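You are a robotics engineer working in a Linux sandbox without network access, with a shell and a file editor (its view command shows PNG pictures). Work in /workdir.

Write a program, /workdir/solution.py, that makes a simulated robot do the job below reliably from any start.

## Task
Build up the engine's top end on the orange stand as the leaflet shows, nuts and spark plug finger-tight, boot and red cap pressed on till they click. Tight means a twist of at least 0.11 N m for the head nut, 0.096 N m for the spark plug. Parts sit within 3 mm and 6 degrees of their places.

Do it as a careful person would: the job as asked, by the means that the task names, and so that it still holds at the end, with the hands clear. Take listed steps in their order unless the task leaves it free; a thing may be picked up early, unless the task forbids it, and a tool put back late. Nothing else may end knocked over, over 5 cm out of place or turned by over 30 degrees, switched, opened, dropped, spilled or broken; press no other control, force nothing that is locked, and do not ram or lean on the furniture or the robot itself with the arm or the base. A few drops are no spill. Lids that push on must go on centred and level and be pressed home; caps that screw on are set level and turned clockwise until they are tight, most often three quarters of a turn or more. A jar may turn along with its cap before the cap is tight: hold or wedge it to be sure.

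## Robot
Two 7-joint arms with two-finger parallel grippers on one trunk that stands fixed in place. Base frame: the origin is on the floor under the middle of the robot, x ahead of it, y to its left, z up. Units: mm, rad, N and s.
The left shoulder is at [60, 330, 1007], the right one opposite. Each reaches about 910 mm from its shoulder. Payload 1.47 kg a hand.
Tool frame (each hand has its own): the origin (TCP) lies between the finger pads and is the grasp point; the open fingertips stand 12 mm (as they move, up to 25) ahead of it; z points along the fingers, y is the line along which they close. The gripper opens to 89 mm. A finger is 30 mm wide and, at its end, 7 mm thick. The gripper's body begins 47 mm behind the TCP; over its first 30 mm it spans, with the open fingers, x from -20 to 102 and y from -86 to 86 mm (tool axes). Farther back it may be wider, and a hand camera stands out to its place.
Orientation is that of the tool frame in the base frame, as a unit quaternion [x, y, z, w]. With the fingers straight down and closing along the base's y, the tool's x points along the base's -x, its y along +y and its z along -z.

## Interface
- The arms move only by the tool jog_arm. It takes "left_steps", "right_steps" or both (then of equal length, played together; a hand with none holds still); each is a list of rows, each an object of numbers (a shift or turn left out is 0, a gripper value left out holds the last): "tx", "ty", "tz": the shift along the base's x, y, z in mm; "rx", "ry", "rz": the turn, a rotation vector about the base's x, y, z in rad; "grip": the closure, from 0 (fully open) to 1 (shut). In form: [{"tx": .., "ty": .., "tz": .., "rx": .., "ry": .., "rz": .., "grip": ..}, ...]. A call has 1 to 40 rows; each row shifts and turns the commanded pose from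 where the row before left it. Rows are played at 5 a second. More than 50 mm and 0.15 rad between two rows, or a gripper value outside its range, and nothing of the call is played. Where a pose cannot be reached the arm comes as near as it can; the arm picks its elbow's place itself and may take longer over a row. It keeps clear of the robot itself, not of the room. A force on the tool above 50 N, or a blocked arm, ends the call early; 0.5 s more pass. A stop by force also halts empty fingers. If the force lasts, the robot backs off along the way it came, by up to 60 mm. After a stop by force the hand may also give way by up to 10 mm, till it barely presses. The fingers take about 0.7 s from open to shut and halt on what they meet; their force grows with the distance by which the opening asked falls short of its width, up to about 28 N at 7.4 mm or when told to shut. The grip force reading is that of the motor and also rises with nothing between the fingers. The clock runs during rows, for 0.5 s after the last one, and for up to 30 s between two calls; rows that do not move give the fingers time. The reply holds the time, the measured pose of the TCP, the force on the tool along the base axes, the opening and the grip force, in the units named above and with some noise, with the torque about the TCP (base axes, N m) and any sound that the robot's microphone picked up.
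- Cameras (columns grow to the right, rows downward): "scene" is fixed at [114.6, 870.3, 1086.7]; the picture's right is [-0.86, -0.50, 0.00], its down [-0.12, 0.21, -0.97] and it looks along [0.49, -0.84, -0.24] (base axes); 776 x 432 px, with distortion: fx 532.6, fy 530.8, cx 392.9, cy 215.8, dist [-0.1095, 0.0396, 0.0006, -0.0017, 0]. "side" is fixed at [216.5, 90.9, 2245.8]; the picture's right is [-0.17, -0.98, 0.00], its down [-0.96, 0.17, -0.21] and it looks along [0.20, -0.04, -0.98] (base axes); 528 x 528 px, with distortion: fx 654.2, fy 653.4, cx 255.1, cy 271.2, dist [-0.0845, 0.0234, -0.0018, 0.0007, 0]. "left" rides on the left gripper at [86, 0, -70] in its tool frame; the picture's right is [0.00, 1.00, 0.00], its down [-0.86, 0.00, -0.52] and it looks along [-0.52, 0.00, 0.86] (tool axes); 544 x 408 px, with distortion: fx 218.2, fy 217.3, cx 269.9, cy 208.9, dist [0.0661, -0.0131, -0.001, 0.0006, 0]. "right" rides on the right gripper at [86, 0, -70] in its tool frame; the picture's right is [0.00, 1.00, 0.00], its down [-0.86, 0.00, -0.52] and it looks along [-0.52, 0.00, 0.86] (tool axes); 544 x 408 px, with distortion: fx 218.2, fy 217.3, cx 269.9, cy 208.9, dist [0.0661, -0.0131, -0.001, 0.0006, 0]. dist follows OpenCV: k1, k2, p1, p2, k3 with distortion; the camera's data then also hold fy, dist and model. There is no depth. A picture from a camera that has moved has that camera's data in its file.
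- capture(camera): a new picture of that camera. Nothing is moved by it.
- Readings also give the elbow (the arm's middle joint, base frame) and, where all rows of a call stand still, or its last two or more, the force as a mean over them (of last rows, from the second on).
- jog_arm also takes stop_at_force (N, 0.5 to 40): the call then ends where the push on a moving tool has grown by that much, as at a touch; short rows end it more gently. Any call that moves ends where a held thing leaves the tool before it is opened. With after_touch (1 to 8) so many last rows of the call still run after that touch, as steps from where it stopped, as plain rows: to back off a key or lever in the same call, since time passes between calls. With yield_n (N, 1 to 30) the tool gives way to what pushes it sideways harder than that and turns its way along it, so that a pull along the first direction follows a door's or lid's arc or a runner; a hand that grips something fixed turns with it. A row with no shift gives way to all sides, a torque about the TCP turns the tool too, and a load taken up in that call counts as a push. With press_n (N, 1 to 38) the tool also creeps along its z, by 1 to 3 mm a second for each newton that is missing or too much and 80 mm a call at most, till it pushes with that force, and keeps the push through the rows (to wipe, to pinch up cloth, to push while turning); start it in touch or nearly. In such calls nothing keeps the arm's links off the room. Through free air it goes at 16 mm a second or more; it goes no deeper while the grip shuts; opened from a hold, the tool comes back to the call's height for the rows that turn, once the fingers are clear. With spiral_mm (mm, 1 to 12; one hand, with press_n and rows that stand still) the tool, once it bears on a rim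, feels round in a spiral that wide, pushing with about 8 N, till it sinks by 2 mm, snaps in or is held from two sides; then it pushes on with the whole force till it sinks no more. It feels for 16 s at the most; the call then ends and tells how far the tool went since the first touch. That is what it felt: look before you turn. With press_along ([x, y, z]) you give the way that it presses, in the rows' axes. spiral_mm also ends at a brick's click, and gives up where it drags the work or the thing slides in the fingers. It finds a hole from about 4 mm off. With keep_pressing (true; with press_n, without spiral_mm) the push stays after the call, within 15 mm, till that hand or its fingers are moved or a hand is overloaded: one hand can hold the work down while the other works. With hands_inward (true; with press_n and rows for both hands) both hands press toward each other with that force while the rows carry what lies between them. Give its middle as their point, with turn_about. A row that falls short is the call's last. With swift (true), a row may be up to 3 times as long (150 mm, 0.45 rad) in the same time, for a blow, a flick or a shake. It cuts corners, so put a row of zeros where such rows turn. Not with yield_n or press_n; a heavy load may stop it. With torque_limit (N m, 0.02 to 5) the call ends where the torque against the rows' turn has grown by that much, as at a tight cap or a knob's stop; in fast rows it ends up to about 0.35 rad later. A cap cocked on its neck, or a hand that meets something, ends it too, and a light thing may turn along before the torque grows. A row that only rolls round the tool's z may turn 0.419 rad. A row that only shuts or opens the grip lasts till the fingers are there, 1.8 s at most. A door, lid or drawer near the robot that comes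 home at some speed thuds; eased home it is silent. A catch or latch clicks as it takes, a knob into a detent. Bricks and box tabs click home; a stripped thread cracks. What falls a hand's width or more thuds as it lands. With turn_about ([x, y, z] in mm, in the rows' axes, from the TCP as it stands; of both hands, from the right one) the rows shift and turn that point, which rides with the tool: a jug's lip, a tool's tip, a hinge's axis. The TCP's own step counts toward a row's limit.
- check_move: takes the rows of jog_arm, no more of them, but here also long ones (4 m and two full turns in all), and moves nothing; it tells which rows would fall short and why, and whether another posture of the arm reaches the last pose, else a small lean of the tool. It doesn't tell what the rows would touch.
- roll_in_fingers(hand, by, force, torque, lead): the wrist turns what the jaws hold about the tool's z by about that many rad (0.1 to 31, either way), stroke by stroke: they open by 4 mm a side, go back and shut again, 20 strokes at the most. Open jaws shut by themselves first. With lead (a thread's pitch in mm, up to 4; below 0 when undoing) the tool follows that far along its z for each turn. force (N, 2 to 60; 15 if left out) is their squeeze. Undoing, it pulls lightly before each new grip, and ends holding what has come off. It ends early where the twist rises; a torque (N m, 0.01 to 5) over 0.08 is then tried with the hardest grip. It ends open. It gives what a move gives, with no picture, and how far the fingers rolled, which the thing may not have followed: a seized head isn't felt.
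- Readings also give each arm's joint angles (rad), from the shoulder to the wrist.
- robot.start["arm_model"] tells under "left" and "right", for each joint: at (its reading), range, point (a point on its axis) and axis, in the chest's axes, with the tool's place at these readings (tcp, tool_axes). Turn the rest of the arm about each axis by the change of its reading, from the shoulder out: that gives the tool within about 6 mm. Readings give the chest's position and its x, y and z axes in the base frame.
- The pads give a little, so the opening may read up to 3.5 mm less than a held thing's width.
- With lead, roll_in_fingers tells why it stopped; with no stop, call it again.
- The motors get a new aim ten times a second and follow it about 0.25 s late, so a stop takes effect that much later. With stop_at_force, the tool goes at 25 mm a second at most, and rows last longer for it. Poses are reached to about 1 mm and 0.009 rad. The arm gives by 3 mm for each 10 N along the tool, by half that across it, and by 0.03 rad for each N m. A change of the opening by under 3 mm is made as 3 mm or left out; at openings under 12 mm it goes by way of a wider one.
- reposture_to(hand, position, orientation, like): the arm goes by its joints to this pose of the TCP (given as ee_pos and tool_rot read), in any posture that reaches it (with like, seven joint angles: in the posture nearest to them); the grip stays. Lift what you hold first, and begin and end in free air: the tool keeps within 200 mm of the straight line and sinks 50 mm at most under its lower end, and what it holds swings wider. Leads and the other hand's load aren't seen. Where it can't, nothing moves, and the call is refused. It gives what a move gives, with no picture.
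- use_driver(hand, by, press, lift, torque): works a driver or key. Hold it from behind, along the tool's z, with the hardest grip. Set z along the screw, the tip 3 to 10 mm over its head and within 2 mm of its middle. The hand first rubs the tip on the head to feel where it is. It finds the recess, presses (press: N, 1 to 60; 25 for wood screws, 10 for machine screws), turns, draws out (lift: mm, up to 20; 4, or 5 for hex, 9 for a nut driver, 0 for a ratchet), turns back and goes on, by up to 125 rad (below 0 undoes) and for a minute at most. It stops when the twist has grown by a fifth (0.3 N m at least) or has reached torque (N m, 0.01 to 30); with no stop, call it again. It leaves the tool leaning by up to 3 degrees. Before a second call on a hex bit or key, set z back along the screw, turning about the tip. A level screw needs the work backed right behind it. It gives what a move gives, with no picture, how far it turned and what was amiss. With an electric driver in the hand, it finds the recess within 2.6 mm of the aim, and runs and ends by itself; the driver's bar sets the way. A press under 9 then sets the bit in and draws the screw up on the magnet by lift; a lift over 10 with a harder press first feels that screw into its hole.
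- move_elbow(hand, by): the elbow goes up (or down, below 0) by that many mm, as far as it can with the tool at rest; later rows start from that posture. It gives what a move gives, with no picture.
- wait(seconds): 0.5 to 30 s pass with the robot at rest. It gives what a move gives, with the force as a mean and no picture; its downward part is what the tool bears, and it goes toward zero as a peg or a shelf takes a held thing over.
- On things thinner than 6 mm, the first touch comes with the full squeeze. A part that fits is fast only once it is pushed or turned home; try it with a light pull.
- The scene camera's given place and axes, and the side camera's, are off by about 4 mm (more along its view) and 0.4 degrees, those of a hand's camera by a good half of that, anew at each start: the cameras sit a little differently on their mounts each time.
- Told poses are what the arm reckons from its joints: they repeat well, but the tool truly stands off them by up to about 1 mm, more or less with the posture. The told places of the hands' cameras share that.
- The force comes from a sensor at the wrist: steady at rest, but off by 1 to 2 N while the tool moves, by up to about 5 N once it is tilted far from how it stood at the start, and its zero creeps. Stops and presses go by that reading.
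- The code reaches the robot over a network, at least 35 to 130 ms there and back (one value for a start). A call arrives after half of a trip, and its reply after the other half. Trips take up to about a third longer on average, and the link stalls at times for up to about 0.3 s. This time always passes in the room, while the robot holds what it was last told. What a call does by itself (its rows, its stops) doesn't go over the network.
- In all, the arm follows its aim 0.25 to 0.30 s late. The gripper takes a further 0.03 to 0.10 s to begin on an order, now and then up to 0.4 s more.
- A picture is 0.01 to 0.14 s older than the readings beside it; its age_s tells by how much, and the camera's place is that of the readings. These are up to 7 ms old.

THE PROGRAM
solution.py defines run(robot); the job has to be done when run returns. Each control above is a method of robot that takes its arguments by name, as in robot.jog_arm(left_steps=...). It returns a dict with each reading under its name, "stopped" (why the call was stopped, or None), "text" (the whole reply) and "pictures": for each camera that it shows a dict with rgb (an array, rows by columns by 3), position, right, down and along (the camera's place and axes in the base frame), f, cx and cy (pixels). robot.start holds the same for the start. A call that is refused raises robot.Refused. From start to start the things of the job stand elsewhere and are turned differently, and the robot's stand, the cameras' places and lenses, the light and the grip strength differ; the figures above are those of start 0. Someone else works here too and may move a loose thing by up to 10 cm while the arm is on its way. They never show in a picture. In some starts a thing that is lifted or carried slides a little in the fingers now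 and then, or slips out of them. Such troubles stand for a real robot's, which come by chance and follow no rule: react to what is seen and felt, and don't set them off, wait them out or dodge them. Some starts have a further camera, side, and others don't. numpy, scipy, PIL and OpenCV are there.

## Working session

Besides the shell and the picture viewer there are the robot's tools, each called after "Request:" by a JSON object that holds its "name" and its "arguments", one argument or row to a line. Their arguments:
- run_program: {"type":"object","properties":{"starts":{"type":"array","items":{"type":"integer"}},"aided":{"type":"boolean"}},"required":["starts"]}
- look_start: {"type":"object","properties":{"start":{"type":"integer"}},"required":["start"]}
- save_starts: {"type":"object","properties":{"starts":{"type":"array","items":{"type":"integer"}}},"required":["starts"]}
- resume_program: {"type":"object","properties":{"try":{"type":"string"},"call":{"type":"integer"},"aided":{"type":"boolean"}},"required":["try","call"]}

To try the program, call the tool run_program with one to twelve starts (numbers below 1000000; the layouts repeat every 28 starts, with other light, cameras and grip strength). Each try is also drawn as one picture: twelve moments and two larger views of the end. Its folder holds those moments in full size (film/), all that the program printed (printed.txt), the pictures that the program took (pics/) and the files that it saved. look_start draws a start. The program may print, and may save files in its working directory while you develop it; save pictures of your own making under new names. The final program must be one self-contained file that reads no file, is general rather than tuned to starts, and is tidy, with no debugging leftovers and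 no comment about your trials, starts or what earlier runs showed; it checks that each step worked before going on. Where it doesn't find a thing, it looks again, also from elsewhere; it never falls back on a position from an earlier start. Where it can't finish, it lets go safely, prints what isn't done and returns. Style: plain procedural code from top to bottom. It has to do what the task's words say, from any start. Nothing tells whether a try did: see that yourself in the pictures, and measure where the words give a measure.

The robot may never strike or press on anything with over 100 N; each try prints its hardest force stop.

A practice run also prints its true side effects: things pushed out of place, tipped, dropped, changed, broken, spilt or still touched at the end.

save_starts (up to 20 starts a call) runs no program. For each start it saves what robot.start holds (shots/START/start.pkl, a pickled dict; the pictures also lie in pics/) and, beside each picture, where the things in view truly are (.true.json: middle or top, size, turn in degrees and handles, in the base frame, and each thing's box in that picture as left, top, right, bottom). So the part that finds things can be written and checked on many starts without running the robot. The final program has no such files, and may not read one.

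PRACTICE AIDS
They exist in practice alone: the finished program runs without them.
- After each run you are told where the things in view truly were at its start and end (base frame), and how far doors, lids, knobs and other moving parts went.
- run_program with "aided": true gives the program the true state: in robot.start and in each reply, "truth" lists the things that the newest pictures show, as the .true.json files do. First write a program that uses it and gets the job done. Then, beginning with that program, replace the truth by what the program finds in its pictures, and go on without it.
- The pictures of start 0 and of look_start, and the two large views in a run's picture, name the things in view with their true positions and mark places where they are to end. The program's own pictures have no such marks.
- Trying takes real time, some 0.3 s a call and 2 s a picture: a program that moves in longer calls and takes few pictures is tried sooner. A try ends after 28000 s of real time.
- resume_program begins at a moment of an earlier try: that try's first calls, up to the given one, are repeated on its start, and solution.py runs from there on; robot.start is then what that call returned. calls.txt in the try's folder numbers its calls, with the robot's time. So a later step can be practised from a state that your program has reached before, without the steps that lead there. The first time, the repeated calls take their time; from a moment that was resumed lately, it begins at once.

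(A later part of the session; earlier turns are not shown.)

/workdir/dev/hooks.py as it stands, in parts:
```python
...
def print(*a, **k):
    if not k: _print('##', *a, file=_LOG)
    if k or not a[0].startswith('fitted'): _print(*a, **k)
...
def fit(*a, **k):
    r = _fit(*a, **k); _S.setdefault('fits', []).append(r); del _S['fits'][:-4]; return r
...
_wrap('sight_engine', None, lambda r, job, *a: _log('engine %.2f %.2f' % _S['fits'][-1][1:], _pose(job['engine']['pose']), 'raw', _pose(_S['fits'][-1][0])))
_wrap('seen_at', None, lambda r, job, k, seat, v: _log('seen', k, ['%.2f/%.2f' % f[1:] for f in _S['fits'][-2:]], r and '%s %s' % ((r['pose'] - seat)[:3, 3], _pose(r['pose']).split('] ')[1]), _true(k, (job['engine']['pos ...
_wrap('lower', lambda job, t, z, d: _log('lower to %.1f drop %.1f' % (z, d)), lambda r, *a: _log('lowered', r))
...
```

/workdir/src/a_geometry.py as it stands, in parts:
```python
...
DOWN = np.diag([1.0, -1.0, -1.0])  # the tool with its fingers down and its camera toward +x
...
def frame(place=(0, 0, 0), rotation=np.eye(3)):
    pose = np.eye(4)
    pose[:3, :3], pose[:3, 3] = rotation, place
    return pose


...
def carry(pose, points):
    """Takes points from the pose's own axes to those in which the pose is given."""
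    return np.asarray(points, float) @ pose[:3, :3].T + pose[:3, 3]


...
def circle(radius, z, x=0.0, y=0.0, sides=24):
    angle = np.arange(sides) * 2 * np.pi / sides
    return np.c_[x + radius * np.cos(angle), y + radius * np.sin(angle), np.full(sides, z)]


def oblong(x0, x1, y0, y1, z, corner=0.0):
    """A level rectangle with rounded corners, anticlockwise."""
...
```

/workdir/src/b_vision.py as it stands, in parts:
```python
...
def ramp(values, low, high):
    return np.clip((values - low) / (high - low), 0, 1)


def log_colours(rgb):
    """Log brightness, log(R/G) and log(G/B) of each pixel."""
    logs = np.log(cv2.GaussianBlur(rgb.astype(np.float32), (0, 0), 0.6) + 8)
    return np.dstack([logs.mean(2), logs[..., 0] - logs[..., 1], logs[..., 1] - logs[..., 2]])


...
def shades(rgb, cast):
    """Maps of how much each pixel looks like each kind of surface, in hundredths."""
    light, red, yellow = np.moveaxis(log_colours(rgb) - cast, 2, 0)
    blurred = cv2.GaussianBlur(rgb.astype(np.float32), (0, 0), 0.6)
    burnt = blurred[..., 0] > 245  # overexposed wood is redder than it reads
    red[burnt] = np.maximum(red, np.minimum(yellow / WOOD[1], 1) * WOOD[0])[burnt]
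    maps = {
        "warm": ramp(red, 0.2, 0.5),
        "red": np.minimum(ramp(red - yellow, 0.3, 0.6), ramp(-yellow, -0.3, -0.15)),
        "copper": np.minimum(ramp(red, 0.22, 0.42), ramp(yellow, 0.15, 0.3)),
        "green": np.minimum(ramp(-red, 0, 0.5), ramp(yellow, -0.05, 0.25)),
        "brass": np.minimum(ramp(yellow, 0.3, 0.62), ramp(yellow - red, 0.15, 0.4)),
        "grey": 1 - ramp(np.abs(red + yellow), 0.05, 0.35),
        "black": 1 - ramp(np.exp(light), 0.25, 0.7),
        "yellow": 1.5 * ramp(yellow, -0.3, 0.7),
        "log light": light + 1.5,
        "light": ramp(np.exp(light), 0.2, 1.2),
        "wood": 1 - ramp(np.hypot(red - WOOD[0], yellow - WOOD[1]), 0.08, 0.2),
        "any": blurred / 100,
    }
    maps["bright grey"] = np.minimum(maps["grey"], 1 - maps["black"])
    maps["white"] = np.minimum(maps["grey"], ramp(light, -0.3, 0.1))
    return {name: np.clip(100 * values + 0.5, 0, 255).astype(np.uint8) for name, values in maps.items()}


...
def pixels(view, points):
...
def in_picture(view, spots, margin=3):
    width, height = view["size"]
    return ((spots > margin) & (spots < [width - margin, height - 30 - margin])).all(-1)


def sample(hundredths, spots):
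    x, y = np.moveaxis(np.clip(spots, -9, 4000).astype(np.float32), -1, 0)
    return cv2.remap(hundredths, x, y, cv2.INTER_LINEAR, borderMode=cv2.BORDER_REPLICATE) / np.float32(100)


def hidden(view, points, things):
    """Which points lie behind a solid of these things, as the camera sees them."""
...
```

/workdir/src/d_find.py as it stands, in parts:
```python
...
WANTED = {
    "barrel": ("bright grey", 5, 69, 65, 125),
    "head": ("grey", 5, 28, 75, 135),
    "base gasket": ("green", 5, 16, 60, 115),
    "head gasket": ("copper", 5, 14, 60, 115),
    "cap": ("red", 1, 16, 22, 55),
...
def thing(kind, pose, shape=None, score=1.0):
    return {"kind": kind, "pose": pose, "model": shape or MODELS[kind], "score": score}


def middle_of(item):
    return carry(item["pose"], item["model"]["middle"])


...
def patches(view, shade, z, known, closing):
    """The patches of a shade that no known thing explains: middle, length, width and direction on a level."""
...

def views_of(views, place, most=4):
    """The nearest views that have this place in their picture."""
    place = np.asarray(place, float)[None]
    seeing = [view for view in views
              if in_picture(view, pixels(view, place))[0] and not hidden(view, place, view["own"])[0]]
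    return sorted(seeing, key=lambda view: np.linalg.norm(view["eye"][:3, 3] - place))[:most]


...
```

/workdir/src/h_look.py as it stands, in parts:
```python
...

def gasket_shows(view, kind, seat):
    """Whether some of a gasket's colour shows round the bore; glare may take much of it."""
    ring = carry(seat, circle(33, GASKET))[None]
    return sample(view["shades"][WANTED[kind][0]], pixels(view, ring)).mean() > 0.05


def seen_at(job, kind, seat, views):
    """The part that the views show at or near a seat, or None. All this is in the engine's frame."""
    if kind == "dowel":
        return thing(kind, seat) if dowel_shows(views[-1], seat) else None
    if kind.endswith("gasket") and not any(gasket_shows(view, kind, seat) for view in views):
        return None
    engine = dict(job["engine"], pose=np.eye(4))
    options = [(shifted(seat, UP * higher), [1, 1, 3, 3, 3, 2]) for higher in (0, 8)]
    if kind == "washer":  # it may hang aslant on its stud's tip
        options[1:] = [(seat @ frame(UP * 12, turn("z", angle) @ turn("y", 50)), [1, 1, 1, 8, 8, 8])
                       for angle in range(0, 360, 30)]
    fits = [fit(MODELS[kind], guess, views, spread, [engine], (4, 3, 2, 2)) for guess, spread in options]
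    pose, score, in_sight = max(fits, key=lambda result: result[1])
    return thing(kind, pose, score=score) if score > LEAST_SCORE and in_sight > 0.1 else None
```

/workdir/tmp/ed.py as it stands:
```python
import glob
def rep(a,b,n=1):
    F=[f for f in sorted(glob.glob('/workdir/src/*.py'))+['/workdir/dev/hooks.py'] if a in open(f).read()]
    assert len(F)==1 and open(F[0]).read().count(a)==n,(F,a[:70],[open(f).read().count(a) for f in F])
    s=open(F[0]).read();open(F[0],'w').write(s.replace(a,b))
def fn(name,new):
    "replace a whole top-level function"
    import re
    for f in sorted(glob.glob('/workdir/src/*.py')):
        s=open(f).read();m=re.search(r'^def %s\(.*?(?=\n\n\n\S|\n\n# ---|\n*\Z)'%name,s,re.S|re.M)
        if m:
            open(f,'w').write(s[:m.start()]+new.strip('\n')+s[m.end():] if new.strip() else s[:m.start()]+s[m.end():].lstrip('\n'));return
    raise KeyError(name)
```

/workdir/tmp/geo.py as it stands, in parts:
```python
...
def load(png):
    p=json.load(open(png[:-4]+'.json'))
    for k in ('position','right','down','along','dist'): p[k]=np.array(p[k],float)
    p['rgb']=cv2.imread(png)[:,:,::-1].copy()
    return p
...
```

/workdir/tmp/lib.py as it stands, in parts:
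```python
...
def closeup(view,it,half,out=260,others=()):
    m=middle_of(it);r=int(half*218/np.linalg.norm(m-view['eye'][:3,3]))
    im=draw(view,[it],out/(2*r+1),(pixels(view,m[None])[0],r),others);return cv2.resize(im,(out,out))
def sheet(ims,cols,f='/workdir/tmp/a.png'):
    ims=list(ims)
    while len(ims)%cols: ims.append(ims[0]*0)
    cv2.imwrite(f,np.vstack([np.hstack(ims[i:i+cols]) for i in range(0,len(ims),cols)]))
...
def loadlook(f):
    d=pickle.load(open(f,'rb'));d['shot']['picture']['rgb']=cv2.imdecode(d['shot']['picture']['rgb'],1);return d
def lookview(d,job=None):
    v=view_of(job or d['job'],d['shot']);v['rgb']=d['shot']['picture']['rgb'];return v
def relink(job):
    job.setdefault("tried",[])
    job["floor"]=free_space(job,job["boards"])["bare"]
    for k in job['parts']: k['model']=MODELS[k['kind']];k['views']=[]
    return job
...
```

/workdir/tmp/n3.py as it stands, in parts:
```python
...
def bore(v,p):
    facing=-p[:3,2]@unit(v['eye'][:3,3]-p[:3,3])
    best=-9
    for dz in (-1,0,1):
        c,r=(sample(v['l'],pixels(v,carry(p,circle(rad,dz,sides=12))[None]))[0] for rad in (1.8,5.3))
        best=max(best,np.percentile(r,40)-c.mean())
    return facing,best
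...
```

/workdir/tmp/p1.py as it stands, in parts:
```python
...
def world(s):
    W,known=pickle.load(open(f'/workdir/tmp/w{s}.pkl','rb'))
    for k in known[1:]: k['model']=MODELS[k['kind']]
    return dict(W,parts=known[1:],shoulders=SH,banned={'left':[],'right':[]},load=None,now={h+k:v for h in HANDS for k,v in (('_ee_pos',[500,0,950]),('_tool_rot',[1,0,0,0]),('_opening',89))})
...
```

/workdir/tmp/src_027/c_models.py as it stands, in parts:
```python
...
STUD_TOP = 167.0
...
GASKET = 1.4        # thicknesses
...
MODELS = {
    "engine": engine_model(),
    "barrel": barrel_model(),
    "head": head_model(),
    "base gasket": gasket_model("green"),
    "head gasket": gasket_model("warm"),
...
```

```bash
cd /workdir/tmp; cat > c1.py <<'E'
from lib import *
# colours of plate / head gasket / washers / cap / wood over the survey looks of many runs
import collections
for run in sorted(glob.glob('../runs/038_start*'))+sorted(glob.glob('../runs/033_start*'))[:8]:
    job=relink(pickle.load(open(run+'/world.pkl','rb')));out=collections.defaultdict(list)
    for n in range(2,12):
        d=loadlook(run+'/look%03d.pkl'%n);v=lookview(d,job);L=(log_colours(v['rgb'])-job['cameras'][d['shot']['hand']]['cast']).astype(np.float32)
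        def col(name,P,block):
            P=P[in_picture(v,pixels(v,P))];P=P[~hidden(v,P,v['own']+block)] if len(P) else P
            if len(P): u=pixels(v,P).round().astype(int);out[name].append(L[u[:,1],u[:,0]])
        e=job['engine'];col('plate',carry(e['pose'],np.array([[x,y,12.] for x in (-66,-58,58,66) for y in (-80,-60,-40,40,52)])),[e])
        for it in job['parts']:
            if it['kind']=='head gasket': col('gasket',carry(it['pose'],circle(35,1.4)),[e])
            if it['kind']=='washer' and np.linalg.norm(middle_of(it)-v['eye'][:3,3])<330: col('washer',carry(it['pose'],circle(6.5,2,sides=8)),[e])
    print(run[-3:],' | '.join('%s r%s y%s'%(k,np.percentile(np.vstack(out[k])[:,1],[10,50,90]),np.percentile(np.vstack(out[k])[:,2],[10,50,90])) for k in ('plate','gasket','washer')))
E
OMP_NUM_THREADS=1 python c1.py; cd ../runs; grep -h -B1 "slipped" 0[23]*/log.txt | grep -v "^--\|^##" | sed 's/ F \[.*op/ op/; s/J \[.*\]//' | cut -c1-130 | head -50
```

```text
136 plate r[0.06 0.6  0.67] y[-0.05  0.31  0.47] | gasket r[0.44 0.51 0.53] y[0.56 0.59 0.61] | washer r[0.09 0.39 0.44] y[0.24 0.44 0.49]
137 plate r[0.06 0.63 0.68] y[-0.05  0.36  0.49] | gasket r[0.51 0.52 0.53] y[0.6  0.63 0.64] | washer r[0.07 0.42 0.45] y[0.21 0.49 0.55]
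138 plate r[0.03 0.56 0.68] y[-0.07  0.3   0.5 ] | gasket r[0.48 0.52 0.55] y[0.59 0.62 0.66] | washer r[0.24 0.41 0.45] y[0.31 0.45 0.5 ]
139 plate r[-0.    0.53  0.66] y[-0.08  0.26  0.45] | gasket r[0.21 0.5  0.52] y[0.34 0.57 0.6 ] | washer r[0.08 0.39 0.43] y[0.22 0.45 0.49]
140 plate r[0.06 0.6  0.67] y[-0.05  0.33  0.48] | gasket r[0.47 0.5  0.51] y[0.53 0.58 0.61] | washer r[0.39 0.42 0.46] y[0.45 0.48 0.5 ]
141 plate r[0.02 0.59 0.66] y[-0.07  0.32  0.45] | gasket r[0.36 0.49 0.51] y[0.48 0.55 0.59] | washer r[0.27 0.42 0.46] y[0.41 0.48 0.51]
142 plate r[0.05 0.59 0.68] y[-0.08  0.3   0.49] | gasket r[0.37 0.49 0.51] y[0.49 0.55 0.59] | washer r[0.14 0.25 0.45] y[0.27 0.38 0.44]
143 plate r[0.03 0.59 0.68] y[-0.06  0.32  0.49] | gasket r[0.42 0.5  0.52] y[0.53 0.57 0.61] | washer r[0.27 0.41 0.46] y[0.37 0.46 0.51]
144 plate r[-0.01  0.56  0.65] y[-0.08  0.34  0.44] | gasket r[0.48 0.5  0.51] y[0.55 0.6  0.63] | washer r[0.19 0.4  0.45] y[0.3  0.46 0.51]
145 plate r[-0.01  0.6   0.67] y[-0.08  0.34  0.5 ] | gasket r[0.43 0.49 0.5 ] y[0.54 0.57 0.6 ] | washer r[0.1  0.25 0.45] y[0.23 0.35 0.51]
146 plate r[0.01 0.6  0.68] y[-0.07  0.33  0.48] | gasket r[0.29 0.49 0.52] y[0.4  0.56 0.62] | washer r[0.24 0.39 0.47] y[0.35 0.47 0.54]
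147 plate r[0.05 0.59 0.67] y[-0.07  0.31  0.45] | gasket r[0.18 0.46 0.51] y[0.32 0.55 0.6 ] | washer r[0.33 0.42 0.45] y[0.41 0.47 0.49]
124 plate r[0.06 0.57 0.66] y[-0.05  0.29  0.46] | gasket r[0.48 0.5  0.52] y[0.55 0.59 0.61] | washer r[0.21 0.41 0.46] y[0.33 0.47 0.5 ]
125 plate r[0.04 0.59 0.67] y[-0.07  0.33  0.48] | gasket r[0.05 0.47 0.51] y[0.26 0.57 0.61] | washer r[0.16 0.4  0.46] y[0.28 0.45 0.51]
126 plate r[0.07 0.42 0.62] y[-0.06  0.31  0.45] | gasket r[-0.01  0.29  0.49] y[0.27 0.55 0.59] | washer r[0.02 0.36 0.41] y[0.29 0.45 0.49]
127 plate r[0.02 0.56 0.65] y[-0.06  0.28  0.43] | gasket r[0.19 0.52 0.53] y[0.39 0.59 0.62] | washer r[0.25 0.41 0.46] y[0.35 0.44 0.5 ]
128 plate r[-0.01  0.55  0.65] y[-0.07  0.29  0.47] | gasket r[0.45 0.49 0.5 ] y[0.53 0.58 0.6 ] | washer r[0.05 0.33 0.44] y[0.26 0.42 0.51]
129 plate r[0.08 0.59 0.7 ] y[-0.07  0.3   0.51] | gasket r[0.5  0.52 0.54] y[0.57 0.6  0.63] | washer r[0.34 0.43 0.48] y[0.43 0.48 0.52]
130 plate r[0.01 0.6  0.67] y[-0.08  0.32  0.46] | gasket r[0.43 0.49 0.5 ] y[0.5  0.56 0.6 ] | washer r[0.33 0.43 0.47] y[0.41 0.47 0.53]
131 plate r[0.04 0.59 0.7 ] y[-0.07  0.32  0.55] | gasket r[0.12 0.44 0.48] y[0.3  0.55 0.59] | washer r[0.13 0.38 0.46] y[0.27 0.43 0.49]
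 .104 r j4 [ 470. -293.  799.] ln0 tw-94 opped in row 3 (right hand): the held thing left the tool
 .128 l j4 [624.8 492.1 790.5] ln0 tw32 opped in row 3 (left hand): the held thing left the tool
 .103 r j4 [ 468.1 -282.3  787.1] ln0 tw-101 opped in row 3 (right hand): the held thing left the tool
  .116 l j14 [611.1 106.7 963.8] ln0 tw23 opped in row 12 (left hand): the held thing left the tool
  .708 l j19 [542.5  44.3 819.7] ln0 tw-105 opped in row 1 (left hand): the held thing left the tool
  .721 l j19 [531.9 -85.2 840.8] ln12 tw-38 opped in row 5 (left hand): the held thing left the tool
  .354 r j15 [651.5  -0.3 946.3] ln1 tw-44 opped in row 13 (right hand): the held thing left the tool
  .120 l j15 [635.  277.  954.4] ln0 tw-5 opped in row 11 (left hand): the held thing left the tool
   .812 r j19 [ 579.7 -217.6  811. ] ln6 tw-37 opped in row 17 (right hand): the held thing left the tool
     .544 r j19 [ 580.6 -105.1  811.1] ln0 tw7 opped in row 18 (right hand): the held thing left the tool
   .211 l j3 [662.8 131.6 831.6] ln3 tw-64 opped in row 3 (left hand): FORCE
  .144 l j15 [679.8 280.9 902.8] ln0 tw-39 opped in row 9 (left hand): the held thing left the tool
  .268 l j4 [727.9 350.3 866.5] ln0 tw-91 opped in row 4 (left hand): the held thing left the tool
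  .312 r j4 [ 747.9 -409.2  783.9] ln12 tw-30 opped in row 3 (right hand): the held thing left the tool
  .586 l j4 [559.5 -62.  790.9] ln0 tw43 opped in row 3 (left hand): the held thing left the tool
  .649 l j4 [578.2 -57.8 790.4] ln0 tw41 opped in row 3 (left hand): the held thing left the tool
  .879 l j4 [559.4 -61.3 794.1] ln0 tw87 opped in row 3 (left hand): the held thing left the tool
  .176 l j4 [514.2 168.2 822.2] ln0 tw-7 opped in row 4 (left hand): the held thing left the tool
     .667 l j28 [476.1 104.  813. ] ln17 tw25 opped in row 11 (left hand): the held thing left the tool
  .833 r j27 [ 524.6 -166.   822.3] ln0 tw-79 opped in row 2 (right hand): the held thing left the tool
  .257 l j11 [649.2 273.3 973.4] ln0 tw-84 opped in row 6 (left hand): the held thing left the tool
  .318 l j10 [ 666.8  208.9 1003.4] ln0 tw21 opped in row 8 (left hand): the held thing left the tool
  .237 l j32 [595.2 185.  882.1] ln0 tw-1 opped in row 17 (left hand): the held thing left the tool
  .364 l j4 [611.3 253.1 866.4] ln0 tw8 opped in row 4 (left hand): the held thing left the tool
  .635 r j16 [642.4  21.8 944.2] ln8 tw-41 opped in row 15 (right hand): the held thing left the tool
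  .168 l j4 [622.  317.2 820.8] ln0 tw-28 opped in row 4 (left hand): the held thing left the tool
  .336 l j31 [662.  200.2 869.4] ln0 tw51 opped in row 9 (left hand): the held thing left the tool
    .955 r j4 [ 418.3 -408.1  811.2] ln0 tw76 opped in row 4 (right hand): the held thing left the tool
  .644 r j4 [ 605.1 -333.4  824.1] ln7 tw-149 opped in row 4 (right hand): the held thing left the tool
  .538 l j1 [674.7  98.3 936.7] ln0 tw-80 opped in row 1 (left hand): the held thing left the tool
  .578 r j4 [ 611.9 -162.9  790.2] ln0 tw-14 opped in row 3 (right hand): the held thing left the tool
  .592 r j4 [ 612.2 -159.9  789.4] ln0 tw-25 opped in row 3 (right hand): the held thing left the tool
  .373 r j4 [ 748.  -409.2  780.3] ln12 tw-30 opped in row 3 (right hand): the held thing left the tool
  .956 l j18 [623.5 227.8 851.5] ln19 tw15 opped in row 6 (left hand): the held thing left the tool
  .147 l j12 [636.1 142.7 959.3] ln0 tw96 opped in row 10 (left hand): the held thing left the tool
    .940 r j4 [ 569.8 -284.9  821. ] ln0 tw11 opped in row 4 (right hand): the held thing left the tool
  .330 r j20 [570.1  58.5 945.4] ln1 tw44 opped in row 17 (right hand): the held thing left the tool
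    .750 r j4 [ 620.8 -296.5  790.4] ln0 tw30 opped in row 3 (right hand): the held thing left the tool
```

```bash
cd /workdir/tmp; cat > g2.py <<'E'
from lib import *
R=[];ims=[]
for run in sorted(glob.glob('../runs/0[23]*_start*')):
    try: L=open(run+'/log.txt').read().split('\n')
    except: continue
    n=None
    for l in L:
        if l.strip().startswith('look '): n=int(l.split()[1])
        if l.strip().startswith('seen') and 'gasket' in l:
            d=loadlook(run+'/look%03d.pkl'%n);job=d['job'];t=job['to do'][0];kind=t['kind']
            if 'gasket' not in kind: continue
            v=lookview(d);P=carry(job['engine']['pose']@t['seat'],circle(33,GASKET))
            P=P[~hidden(v,P,[job['engine']]+v['own'])]
            a=sample(v['shades'][WANTED[kind][0]],pixels(v,P[None]))[0];w=sample(v['shades']['grey'],pixels(v,P[None]))[0]
            R.append((np.percentile(a,25),run[8:],n,kind,len(P),a.mean(),np.percentile(w,75),l.strip()[-50:]))
for r in sorted(R)[:22]: print('%.2f %s %d %s n%d mean %.2f grey75 %.2f %s'%r)
print(len(R))
E
OMP_NUM_THREADS=1 python g2.py
```

```text
0.00 023_start50 60 head gasket n24 mean 0.32 grey75 0.12 6 -1.3  4.7] az0.3 tilt0.7 T[694. 185. 886.] y8 t0
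0.00 023_start50 61 head gasket n23 mean 0.57 grey75 0.00 5 -1.3  4.3] az0.2 tilt1.3 T[694. 185. 886.] y8 t0
0.00 023_start50 71 head gasket n24 mean 0.63 grey75 0.00 0.5 -1. ] az-0.9 tilt1.4 T[695. 188. 878.] y-83 t0
0.00 033_start128 44 head gasket n24 mean 0.53 grey75 0.00 .87', '0.38/0.89'] [-0.3 -0.3 -0.9] az-0.1 tilt1.3
0.00 033_start131 83 head gasket n24 mean 0.14 grey75 0.00 .85', '0.32/0.88'] [-0.3 -0.2  0.8] az-0.7 tilt1.5
0.00 033_start133 70 head gasket n23 mean 0.00 grey75 1.00 0.85', '0.28/0.89'] [-0.5 -0.2 -1. ] az0.3 tilt0.4
0.00 033_start133 71 head gasket n23 mean 0.00 grey75 1.00 .85', '0.26/0.89'] [ 0.2 -0.4 -1.2] az-0.0 tilt0.2
0.00 033_start134 46 head gasket n24 mean 0.58 grey75 0.00 0.80', '0.46/0.89'] [-0.2 -0.6 -3.1] az0.2 tilt2.5
0.00 038_start144 46 head gasket n23 mean 0.00 grey75 1.00 seen head gasket ['0.51/1.00', '0.52/0.49'] None
0.00 038_start144 47 head gasket n24 mean 0.25 grey75 1.00 0.87', '0.24/0.90'] [ 0.3  0.  -1.2] az0.0 tilt0.7
0.00 038_start144 48 head gasket n24 mean 0.25 grey75 1.00 0.86', '0.21/0.89'] [ 0.5 -0.2 -1.6] az0.1 tilt0.4
0.12 024_start57 53 head gasket n22 mean 0.61 grey75 0.00  0.4 -0.5] az-0.2 tilt1.0 T[643.  50. 878.] y-4 t0
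0.49 033_start134 47 head gasket n24 mean 0.71 grey75 0.00 7/0.67', '0.19/0.64'] [0.  0.  0.1] az-0.4 tilt0.5
0.59 038_start144 28 base gasket n16 mean 0.84 grey75 0.65 0.60', '0.64/0.63'] [-0.1  0.1  6.2] az0.9 tilt1.7
0.65 024_start51 31 base gasket n16 mean 0.83 grey75 0.63 -0.6  2.8] az0.9 tilt5.5 T[664. 104. 821.] y-89 t6
0.66 024_start59 45 head gasket n24 mean 0.81 grey75 0.00 -0.9 -2.2] az1.6 tilt0.9 T[661.  83. 878.] y168 t0
0.66 024_start61 50 head gasket n22 mean 0.78 grey75 0.00 .4  0.2] az-0.1 tilt2.2 T[661.  95. 878.] y-175 t0
0.67 038_start144 29 base gasket n16 mean 0.85 grey75 0.61 0.64', '0.57/0.69'] [-0.4  0.   1.3] az0.3 tilt1.9
0.71 025_start51 2 base gasket n16 mean 0.81 grey75 0.59  0.4 -0.2] az0.7 tilt0.5 T[665. 104. 817.] y-90 t0
0.74 033_start125 30 base gasket n16 mean 0.88 grey75 0.57 79/0.63', '0.51/0.68'] [0.7 0.1 0.2] az0.2 tilt1.2
0.75 028_start123 2 base gasket n14 mean 0.85 grey75 0.56 0.7 -0.6] az-0.2 tilt0.9 T[663.  92. 817.] y174 t0
0.76 038_start137 46 head gasket n24 mean 0.79 grey75 0.00 .88', '0.54/0.89'] [ 0.4  0.3 -2.3] az-0.1 tilt0.2
120
```

```bash
cd /workdir/tmp; cat > e31.py <<'E'
from ed import *
fn('gasket_shows','''def gasket_shows(view, kind, seat, engine):
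    """Whether a gasket's colour or its glare, and not bare metal, shows all round the bore."""
    ring = carry(seat, circle(33, GASKET))
    spots = pixels(view, ring)[None]
    covered = np.maximum(sample(view["shades"][WANTED[kind][0]], spots), 1 - sample(view["shades"]["grey"], spots))[0]
    return np.sum((covered < 0.4) & ~hidden(view, ring, view["own"] + [engine])) < 5
''')
rep('''    if kind.endswith("gasket") and not any(gasket_shows(view, kind, seat) for view in views):
        return None
    engine = dict(job["engine"], pose=np.eye(4))
''','''    engine = dict(job["engine"], pose=np.eye(4))
    if kind.endswith("gasket") and not any(gasket_shows(view, kind, seat, engine) for view in views):
        return None
''')
rep('''np.minimum(ramp(red, 0.22, 0.42), ramp(yellow, 0.15, 0.3)),''','''np.minimum(ramp(red, 0.22, 0.42), ramp(yellow - red, -0.16, -0.04)),''')
rep('''def views_of(views, place, most=4):''','''def covering(shade, patch, views, bench):
    """The poses, at any height and tilt, in which a gasket best covers its shade in the views."""
    chance, eye = np.random.default_rng(0), patch["view"]["eye"][:3, 3]
    face = np.vstack([circle(31, 0, sides=12), circle(39, 0, sides=12), [(37 * x, 37 * y, 0) for x in (-1, 1) for y in (-1, 1)]])
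    beside = np.vstack([circle(19, 0, sides=8), oblong(-50, 50, -50, 50, 0, 25)])
    shares = (eye[2] - bench - chance.uniform(0, STUD_TOP, 4000)) / (eye[2] - patch["place"][2])
    places = eye + np.outer(shares, patch["place"] - eye)
    turns = Rotation.from_euler("zyz", chance.uniform(0, (90, 90, 360), (4000, 3)), degrees=True)
    for spread in (12, 8, 5, 3):
        places = places + chance.normal(0, spread, places.shape)
        turns = Rotation.from_rotvec(chance.normal(0, spread / 50, places.shape)) * turns
        inner, outer = (sum(sample(view["shades"][shade], pixels(view, points @ turns.inv().as_matrix() + places[:, None]))
                            for view in views).mean(1) for points in (face, beside))
        best = np.tile(np.argsort(outer - inner)[:40], 25)
        places, turns = places[best], turns[best]
    return [frame(place, rotation if rotation[2, 2] > 0 else rotation @ DOWN)
            for place, rotation in zip(places[:6], turns.as_matrix())]


def views_of(views, place, most=4):''')
E
python e31.py; cat > t144.py <<'E'
from lib import *
run='../runs/038_start144'
D=[loadlook(run+'/look%03d.pkl'%n) for n in (46,47,48)];job=relink(D[-1]['job']);V=[lookview(d,job) for d in D]
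ims=[]
for v in V:
    for p in patches(v,'copper',job['bench']+14,[],5):
        if p['length']>40:
            t=time.time();G=covering('copper',p,V,job['bench']);t=time.time()-t
            F=[fit(MODELS['head gasket'],g,V,[6,6,6,10,10,10],[job['engine']],(10,8,6,4,3,2,2)) for g in G]
            print(p['place'],p['length'],'%.1fs'%t,[('%.2f/%.2f'%f[1:],f[0][:3,3].round(),round(np.degrees(np.arccos(f[0][2,2])))) for f in F])
            best=max(F,key=lambda f:f[1])[0]
sheet([closeup(v,thing('head gasket',best),90,400,[job['engine']]) for v in V]+[cv2.resize(cv2.cvtColor(v['shades']['copper']*2,cv2.COLOR_GRAY2BGR),(400,400)) for v in V],3)
E
OMP_NUM_THREADS=1 python t144.py
```

```text
[540.43 -19.96 753.85] 217.81246948242188 0.1s [('0.29/0.94', array([599.,  80., 860.]), 66), ('0.22/0.95', array([601.,  79., 872.]), 67), ('0.31/0.94', array([600.,  80., 862.]), 68), ('0.23/0.84', array([603.,  80., 871.]), 68), ('0.21/0.86', array([601.,  78., 863.]), 71), ('0.23/0.87', array([601.,  80., 860.]), 68)]
[547.72  70.92 753.85] 193.2109832763672 0.1s [('0.61/0.89', array([600.,  80., 864.]), 69), ('0.61/0.89', array([600.,  80., 864.]), 69), ('0.61/0.89', array([600.,  80., 864.]), 69), ('0.62/0.89', array([600.,  80., 864.]), 69), ('0.55/0.89', array([599.,  80., 864.]), 69), ('0.54/0.89', array([600.,  80., 865.]), 69)]
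[547.87  71.46 753.85] 191.96298217773438 0.1s [('0.56/0.88', array([599.,  80., 863.]), 69), ('0.24/0.79', array([599.,  79., 866.]), 71), ('0.28/0.94', array([599.,  79., 861.]), 67), ('0.56/0.90', array([600.,  80., 864.]), 68), ('0.22/0.94', array([599.,  79., 862.]), 66), ('0.42/0.92', array([598.,  79., 860.]), 67)]
```

View /workdir/tmp/a.png

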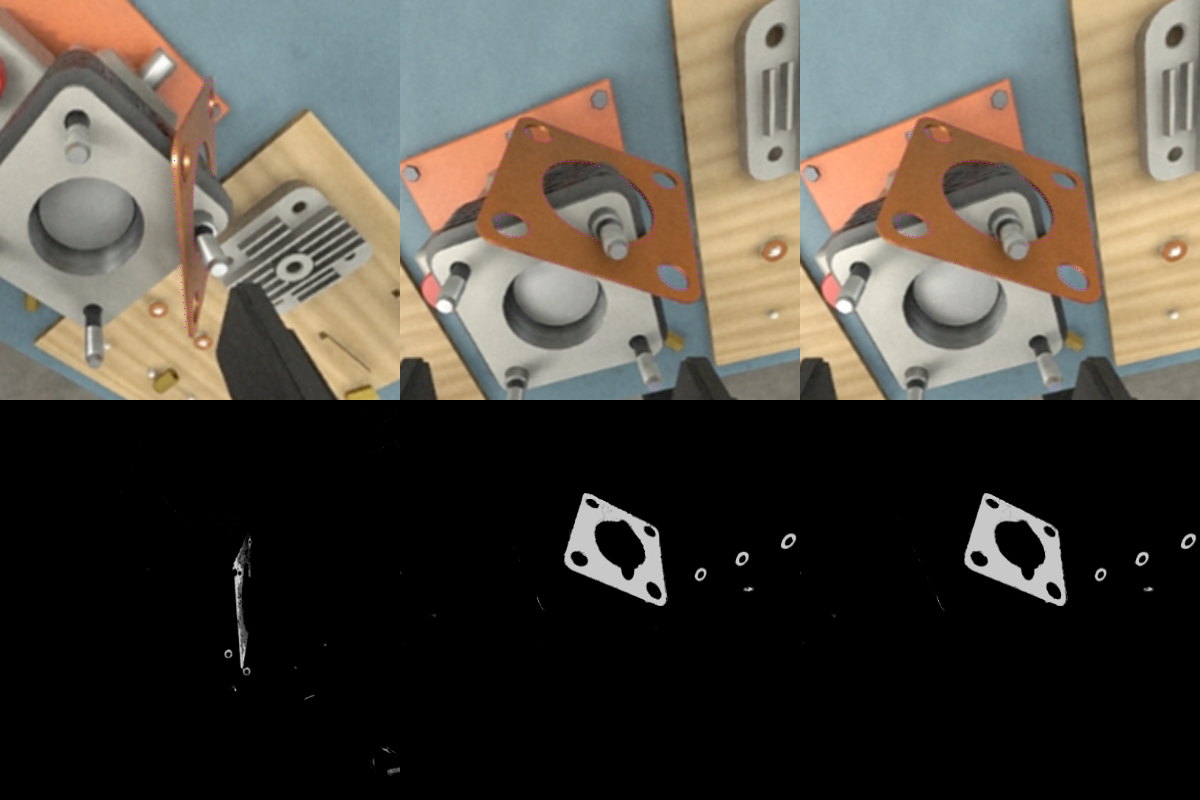

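```bash
cd /workdir/runs; grep -h "again .*gasket" 0[23]*/log.txt | wc -l; for d in 0[23]*; do awk -v d=$d '/again .*gasket/ { s=$0; gsub(/[\[\]]/," ",s); n=split(s,a," "); if (a[7]+0<755.5 || a[7]+0>761) print d, $0 } /hold of the .*gasket|beside the .*gasket|DRAG/ {print d,$0}' $d/log.txt 2>/dev/null; done | cut -c1-150 | head -70
```

```text
282
023_start31   again base gasket 0.87 [591.6 500.6 748.2] az168.8 tilt9.2 d [-0.1  0.3 -0. ] T[592. 500. 748.] y78 t9
023_start31   again base gasket 0.86 [591.5 500.6 748.2] az168.8 tilt9.1 d [-0.1 -0.1 -0. ] T[592. 500. 748.] y78 t9
023_start31   again base gasket 0.83 [591.5 500.4 748.2] az168.8 tilt9.1 d [-0.  -0.2  0. ] T[592. 500. 748.] y78 t9
023_start31 ## the fingers didn't get hold of the base gasket; trying again
023_start31   again base gasket 0.86 [591.6 500.2 748.3] az168.8 tilt9.2 d [ 0.1 -0.2  0. ] T[592. 501. 748.] y78 t9
023_start31   again base gasket 0.84 [591.7 499.9 748.3] az168.9 tilt9.3 d [ 0.1 -0.3  0. ] T[592. 501. 748.] y78 t9
023_start31   again head gasket 0.59 [ 736.4 -333.2  750.3] az21.3 tilt11.8 d [-0.3 -1.   0. ] T[ 736. -333.  751.] y21 t11
023_start31   again head gasket 0.63 [ 736.  -332.3  749.5] az21.5 tilt11.7 d [-0.4  0.8 -0.8] T[ 736. -333.  751.] y21 t11
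023_start33   again head gasket 0.66 [ 784.4 -336.4  750. ] az160.3 tilt11.0 d [-0.9  1.4  0.3] T[ 784. -337.  750.] y70 t11
023_start33   again head gasket 0.68 [ 784.4 -336.7  750.2] az160.3 tilt11.1 d [-0.  -0.2  0.2] T[ 784. -337.  750.] y70 t11
023_start33   again head gasket 0.65 [ 784.3 -336.7  750.2] az160.3 tilt11.2 d [-0.1 -0.1 -0. ] T[ 784. -337.  750.] y70 t11
023_start38   again base gasket 0.85 [740.4 445.7 754.1] az148.8 tilt5.5 d [-0.1 -0.1  0.1] T[741. 446. 755.] y58 t6
023_start38   again base gasket 0.85 [740.3 445.8 754.3] az148.8 tilt5.6 d [-0.1  0.   0.2] T[741. 446. 755.] y58 t6
023_start39 ## the fingers didn't get hold of the base gasket; trying again
023_start39   again base gasket 0.84 [641.7 420.5 755.4] az6.4 tilt5.4 d [ 0.3 -0.  -1.4] T[642. 421. 754.] y-174 t6
023_start39   again base gasket 0.89 [641.9 420.9 755.1] az6.2 tilt5.5 d [ 0.1  0.4 -0.4] T[642. 421. 754.] y-174 t6
023_start39   again base gasket 0.78 [641.6 421.5 753.9] az6.2 tilt5.4 d [-0.3  0.6 -1.1] T[642. 421. 754.] y-174 t6
023_start39   again base gasket 0.68 [659.2  90.9 821.4] az-95.9 tilt5.6 d [-0.4  1.5  0.4] T[660.  91. 821.] y-6 t6
023_start39   again base gasket 0.68 [659.   90.8 821.5] az-95.7 tilt5.1 d [-0.2 -0.1  0.1] T[660.  91. 821.] y-6 t6
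023_start39   again base gasket 0.59 [659.3  90.5 821.4] az-95.1 tilt5.3 d [ 0.3 -0.3 -0.1] T[660.  91. 821.] y-5 t6
023_start39   again base gasket 0.57 [659.5  90.2 821.4] az-95.0 tilt5.1 d [ 0.2 -0.3  0. ] T[660.  91. 821.] y-5 t6
023_start39 ## the fingers met something beside the base gasket; trying again
023_start39   again base gasket 0.63 [660.1  90.4 821.7] az-95.8 tilt4.9 d [0.6 0.2 0.3] T[660.  91. 821.] y-5 t6
023_start39   again base gasket 0.61 [660.1  90.4 821.9] az-96.0 tilt5.6 d [0.1 0.  0.2] T[660.  91. 821.] y-5 t6
023_start39   again head gasket 0.65 [ 756.2 -327.   750.9] az163.2 tilt12.1 d [-0.  -0.1  1.4] T[ 757. -327.  751.] y163 t11
023_start39   again head gasket 0.60 [ 756.2 -327.   751. ] az163.2 tilt12.0 d [-0.  0.  0.] T[ 757. -327.  751.] y163 t11
023_start45   again head gasket 0.64 [ 693.5 -354.6  753.9] az158.2 tilt9.2 d [-0.   0.5  0.4] T[ 695. -355.  755.] y158 t9
023_start45   again head gasket 0.62 [ 693.6 -354.5  753.9] az158.3 tilt9.0 d [ 0.2  0.1 -0. ] T[ 695. -355.  755.] y158 t9
023_start45    again head gasket 0.66 [ 604.3 -135.5  750.3] az83.6 tilt0.0 d [ 0.5 -0.7  0.6] T[ 605. -135.  750.] y174 t180
023_start45   again head gasket 0.63 [ 605.2 -136.1  750.3] az83.5 tilt0.1 d [ 0.9 -0.5  0. ] T[ 605. -135.  750.] y174 t180
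023_start45   again head gasket 0.59 [ 605.1 -136.1  750.2] az83.6 tilt0.2 d [-0.  -0.1 -0.1] T[ 605. -135.  750.] y174 t180
023_start45   again head gasket 0.64 [ 605.1 -135.4  750.3] az83.8 tilt0.0 d [-0.   0.7  0. ] T[ 605. -135.  750.] y174 t180
023_start45   again head gasket 0.62 [ 605.3 -135.4  750.2] az83.8 tilt0.1 d [ 0.2  0.1 -0.1] T[ 605. -135.  750.] y174 t180
023_start45 ## the fingers didn't get hold of the head gasket; trying again
023_start45   again head gasket 0.48 [ 607.3 -136.9  750.3] az83.8 tilt0.0 d [ 2.1 -1.5  0. ] T[ 608. -137.  750.] y174 t180
023_start45   again head gasket 0.61 [ 608.3 -137.5  750.3] az83.6 tilt0.1 d [ 1.  -0.7  0. ] T[ 608. -137.  750.] y174 t180
023_start45 ## the fingers didn't get hold of the head gasket; trying again
023_start45   again head gasket 0.49 [ 610.7 -137.3  750.3] az83.8 tilt0.1 d [2.4 0.2 0. ] T[ 612. -136.  750.] y174 t180
023_start45   again head gasket 0.61 [ 612.  -137.   750.3] az83.6 tilt0.1 d [1.2 0.3 0. ] T[ 612. -136.  750.] y174 t180
023_start45 ## the fingers didn't get hold of the head gasket; trying again
023_start45   again head gasket 0.49 [ 614.3 -137.2  750.3] az83.6 tilt0.1 d [ 2.3 -0.2 -0. ] T[ 615. -136.  750.] y174 t180
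023_start45   again head gasket 0.57 [ 615.5 -136.7  750.2] az83.5 tilt0.1 d [ 1.1  0.5 -0.1] T[ 615. -136.  750.] y174 t180
023_start45 ## the fingers didn't get hold of the head gasket; trying again
023_start45    again head gasket 0.65 [ 618.2 -135.9  750.3] az83.4 tilt0.0 d [ 0.5 -0.8  2.3] T[ 619. -136.  750.] y173 t180
023_start45   again head gasket 0.61 [ 619.  -136.9  750.3] az83.4 tilt0.0 d [ 0.8 -1.   0. ] T[ 619. -136.  750.] y173 t180
023_start45   again head gasket 0.63 [ 619.1 -136.8  750. ] az83.4 tilt0.2 d [ 0.1  0.1 -0.2] T[ 619. -136.  750.] y173 t180
023_start45    again head gasket 0.64 [ 618.3 -136.1  750.2] az173.3 tilt0.1 d [ 0.5 -0.4  0.9] T[ 619. -136.  750.] y173 t180
023_start45    again head gasket 0.64 [ 618.3 -136.2  750.3] az83.4 tilt0.0 d [ 0.4 -1.   1.9] T[ 619. -136.  750.] y173 t180
023_start45   again head gasket 0.63 [ 618.9 -136.8  750.3] az83.4 tilt0.0 d [ 0.6 -0.7  0. ] T[ 619. -136.  750.] y173 t180
023_start45   again head gasket 0.61 [ 619.2 -136.8  750.1] az83.3 tilt0.1 d [ 0.3 -0.  -0.2] T[ 619. -136.  750.] y173 t180
023_start45    again head gasket 0.66 [ 618.4 -136.2  750.3] az173.4 tilt0.1 d [ 0.6 -0.5  0.8] T[ 619. -136.  750.] y173 t180
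023_start50   again base gasket 0.89 [652.3 587.3 751.6] az170.1 tilt12.0 d [ 0.4 -0.4  0.1] T[652. 588. 751.] y-100 t12
023_start50   again base gasket 0.87 [652.4 587.2 751.6] az170.0 tilt12.2 d [ 0.1 -0.1  0. ] T[652. 588. 751.] y-100 t12
023_start50   again base gasket 0.86 [652.2 587.3 751.6] az170.0 tilt12.2 d [-0.2  0.1 -0. ] T[652. 588. 751.] y-100 t12
023_start50 ## the fingers didn't get hold of the base gasket; trying again
023_start50   again base gasket 0.86 [654.4 582.  752.6] az72.1 tilt12.7 d [ 2.2 -5.3  1. ] T[654. 582. 752.] y-108 t12
023_start50   again base gasket 0.80 [654.4 581.8 752.5] az72.1 tilt12.6 d [ 0.  -0.2 -0.1] T[654. 582. 752.] y-108 t12
023_start50   again head gasket 0.74 [ 683.2 -196.8  754.2] az1.5 tilt6.9 d [ 0.5 -0.1  0.9] T[ 683. -197.  755.] y-88 t7
023_start50   again head gasket 0.63 [ 683.2 -196.9  754.2] az1.4 tilt6.9 d [-0.  -0.1  0.1] T[ 683. -197.  755.] y-88 t7
023_start50   again head gasket 0.64 [693.1 185.4 884.7] az-82.5 tilt1.2 d [-1.4 -0.5 -1.6] T[694. 185. 886.] y8 t0
023_start50   again head gasket 0.62 [692.7 185.1 883.9] az-82.3 tilt0.6 d [-0.4 -0.3 -0.8] T[694. 185. 886.] y8 t0
023_start53   again head gasket 0.68 [ 781.  -232.2  751. ] az56.2 tilt12.3 d [-1.1 -0.1  0.6] T[ 782. -232.  752.] y56 t12
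023_start53   again head gasket 0.61 [ 781.1 -232.4  751.6] az56.3 tilt11.2 d [ 0.1 -0.2  0.6] T[ 782. -232.  752.] y56 t12
024_start51   again base gasket 0.88 [690.5 454.7 754.5] az125.2 tilt4.8 d [-0.1 -0.1 -0.2] T[690. 455. 754.] y-145 t5
024_start51   again base gasket 0.88 [690.4 454.7 754.5] az125.1 tilt4.8 d [-0.1 -0.  -0. ] T[690. 455. 754.] y-145 t5
024_start51    again base gasket 0.82 [665.1 102.6 820.1] az-89.1 tilt4.3 d [ 1.9 -0.8  0.4] T[664. 104. 821.] y-89 t6
024_start51    DRAG
024_start51     again base gasket 0.49 [663.6 103.7 820.6] az-89.9 tilt4.4 d [-1.5  1.   0.5] T[664. 104. 821.] y-89 t6
024_start55    DRAG
024_start55    DRAG
```

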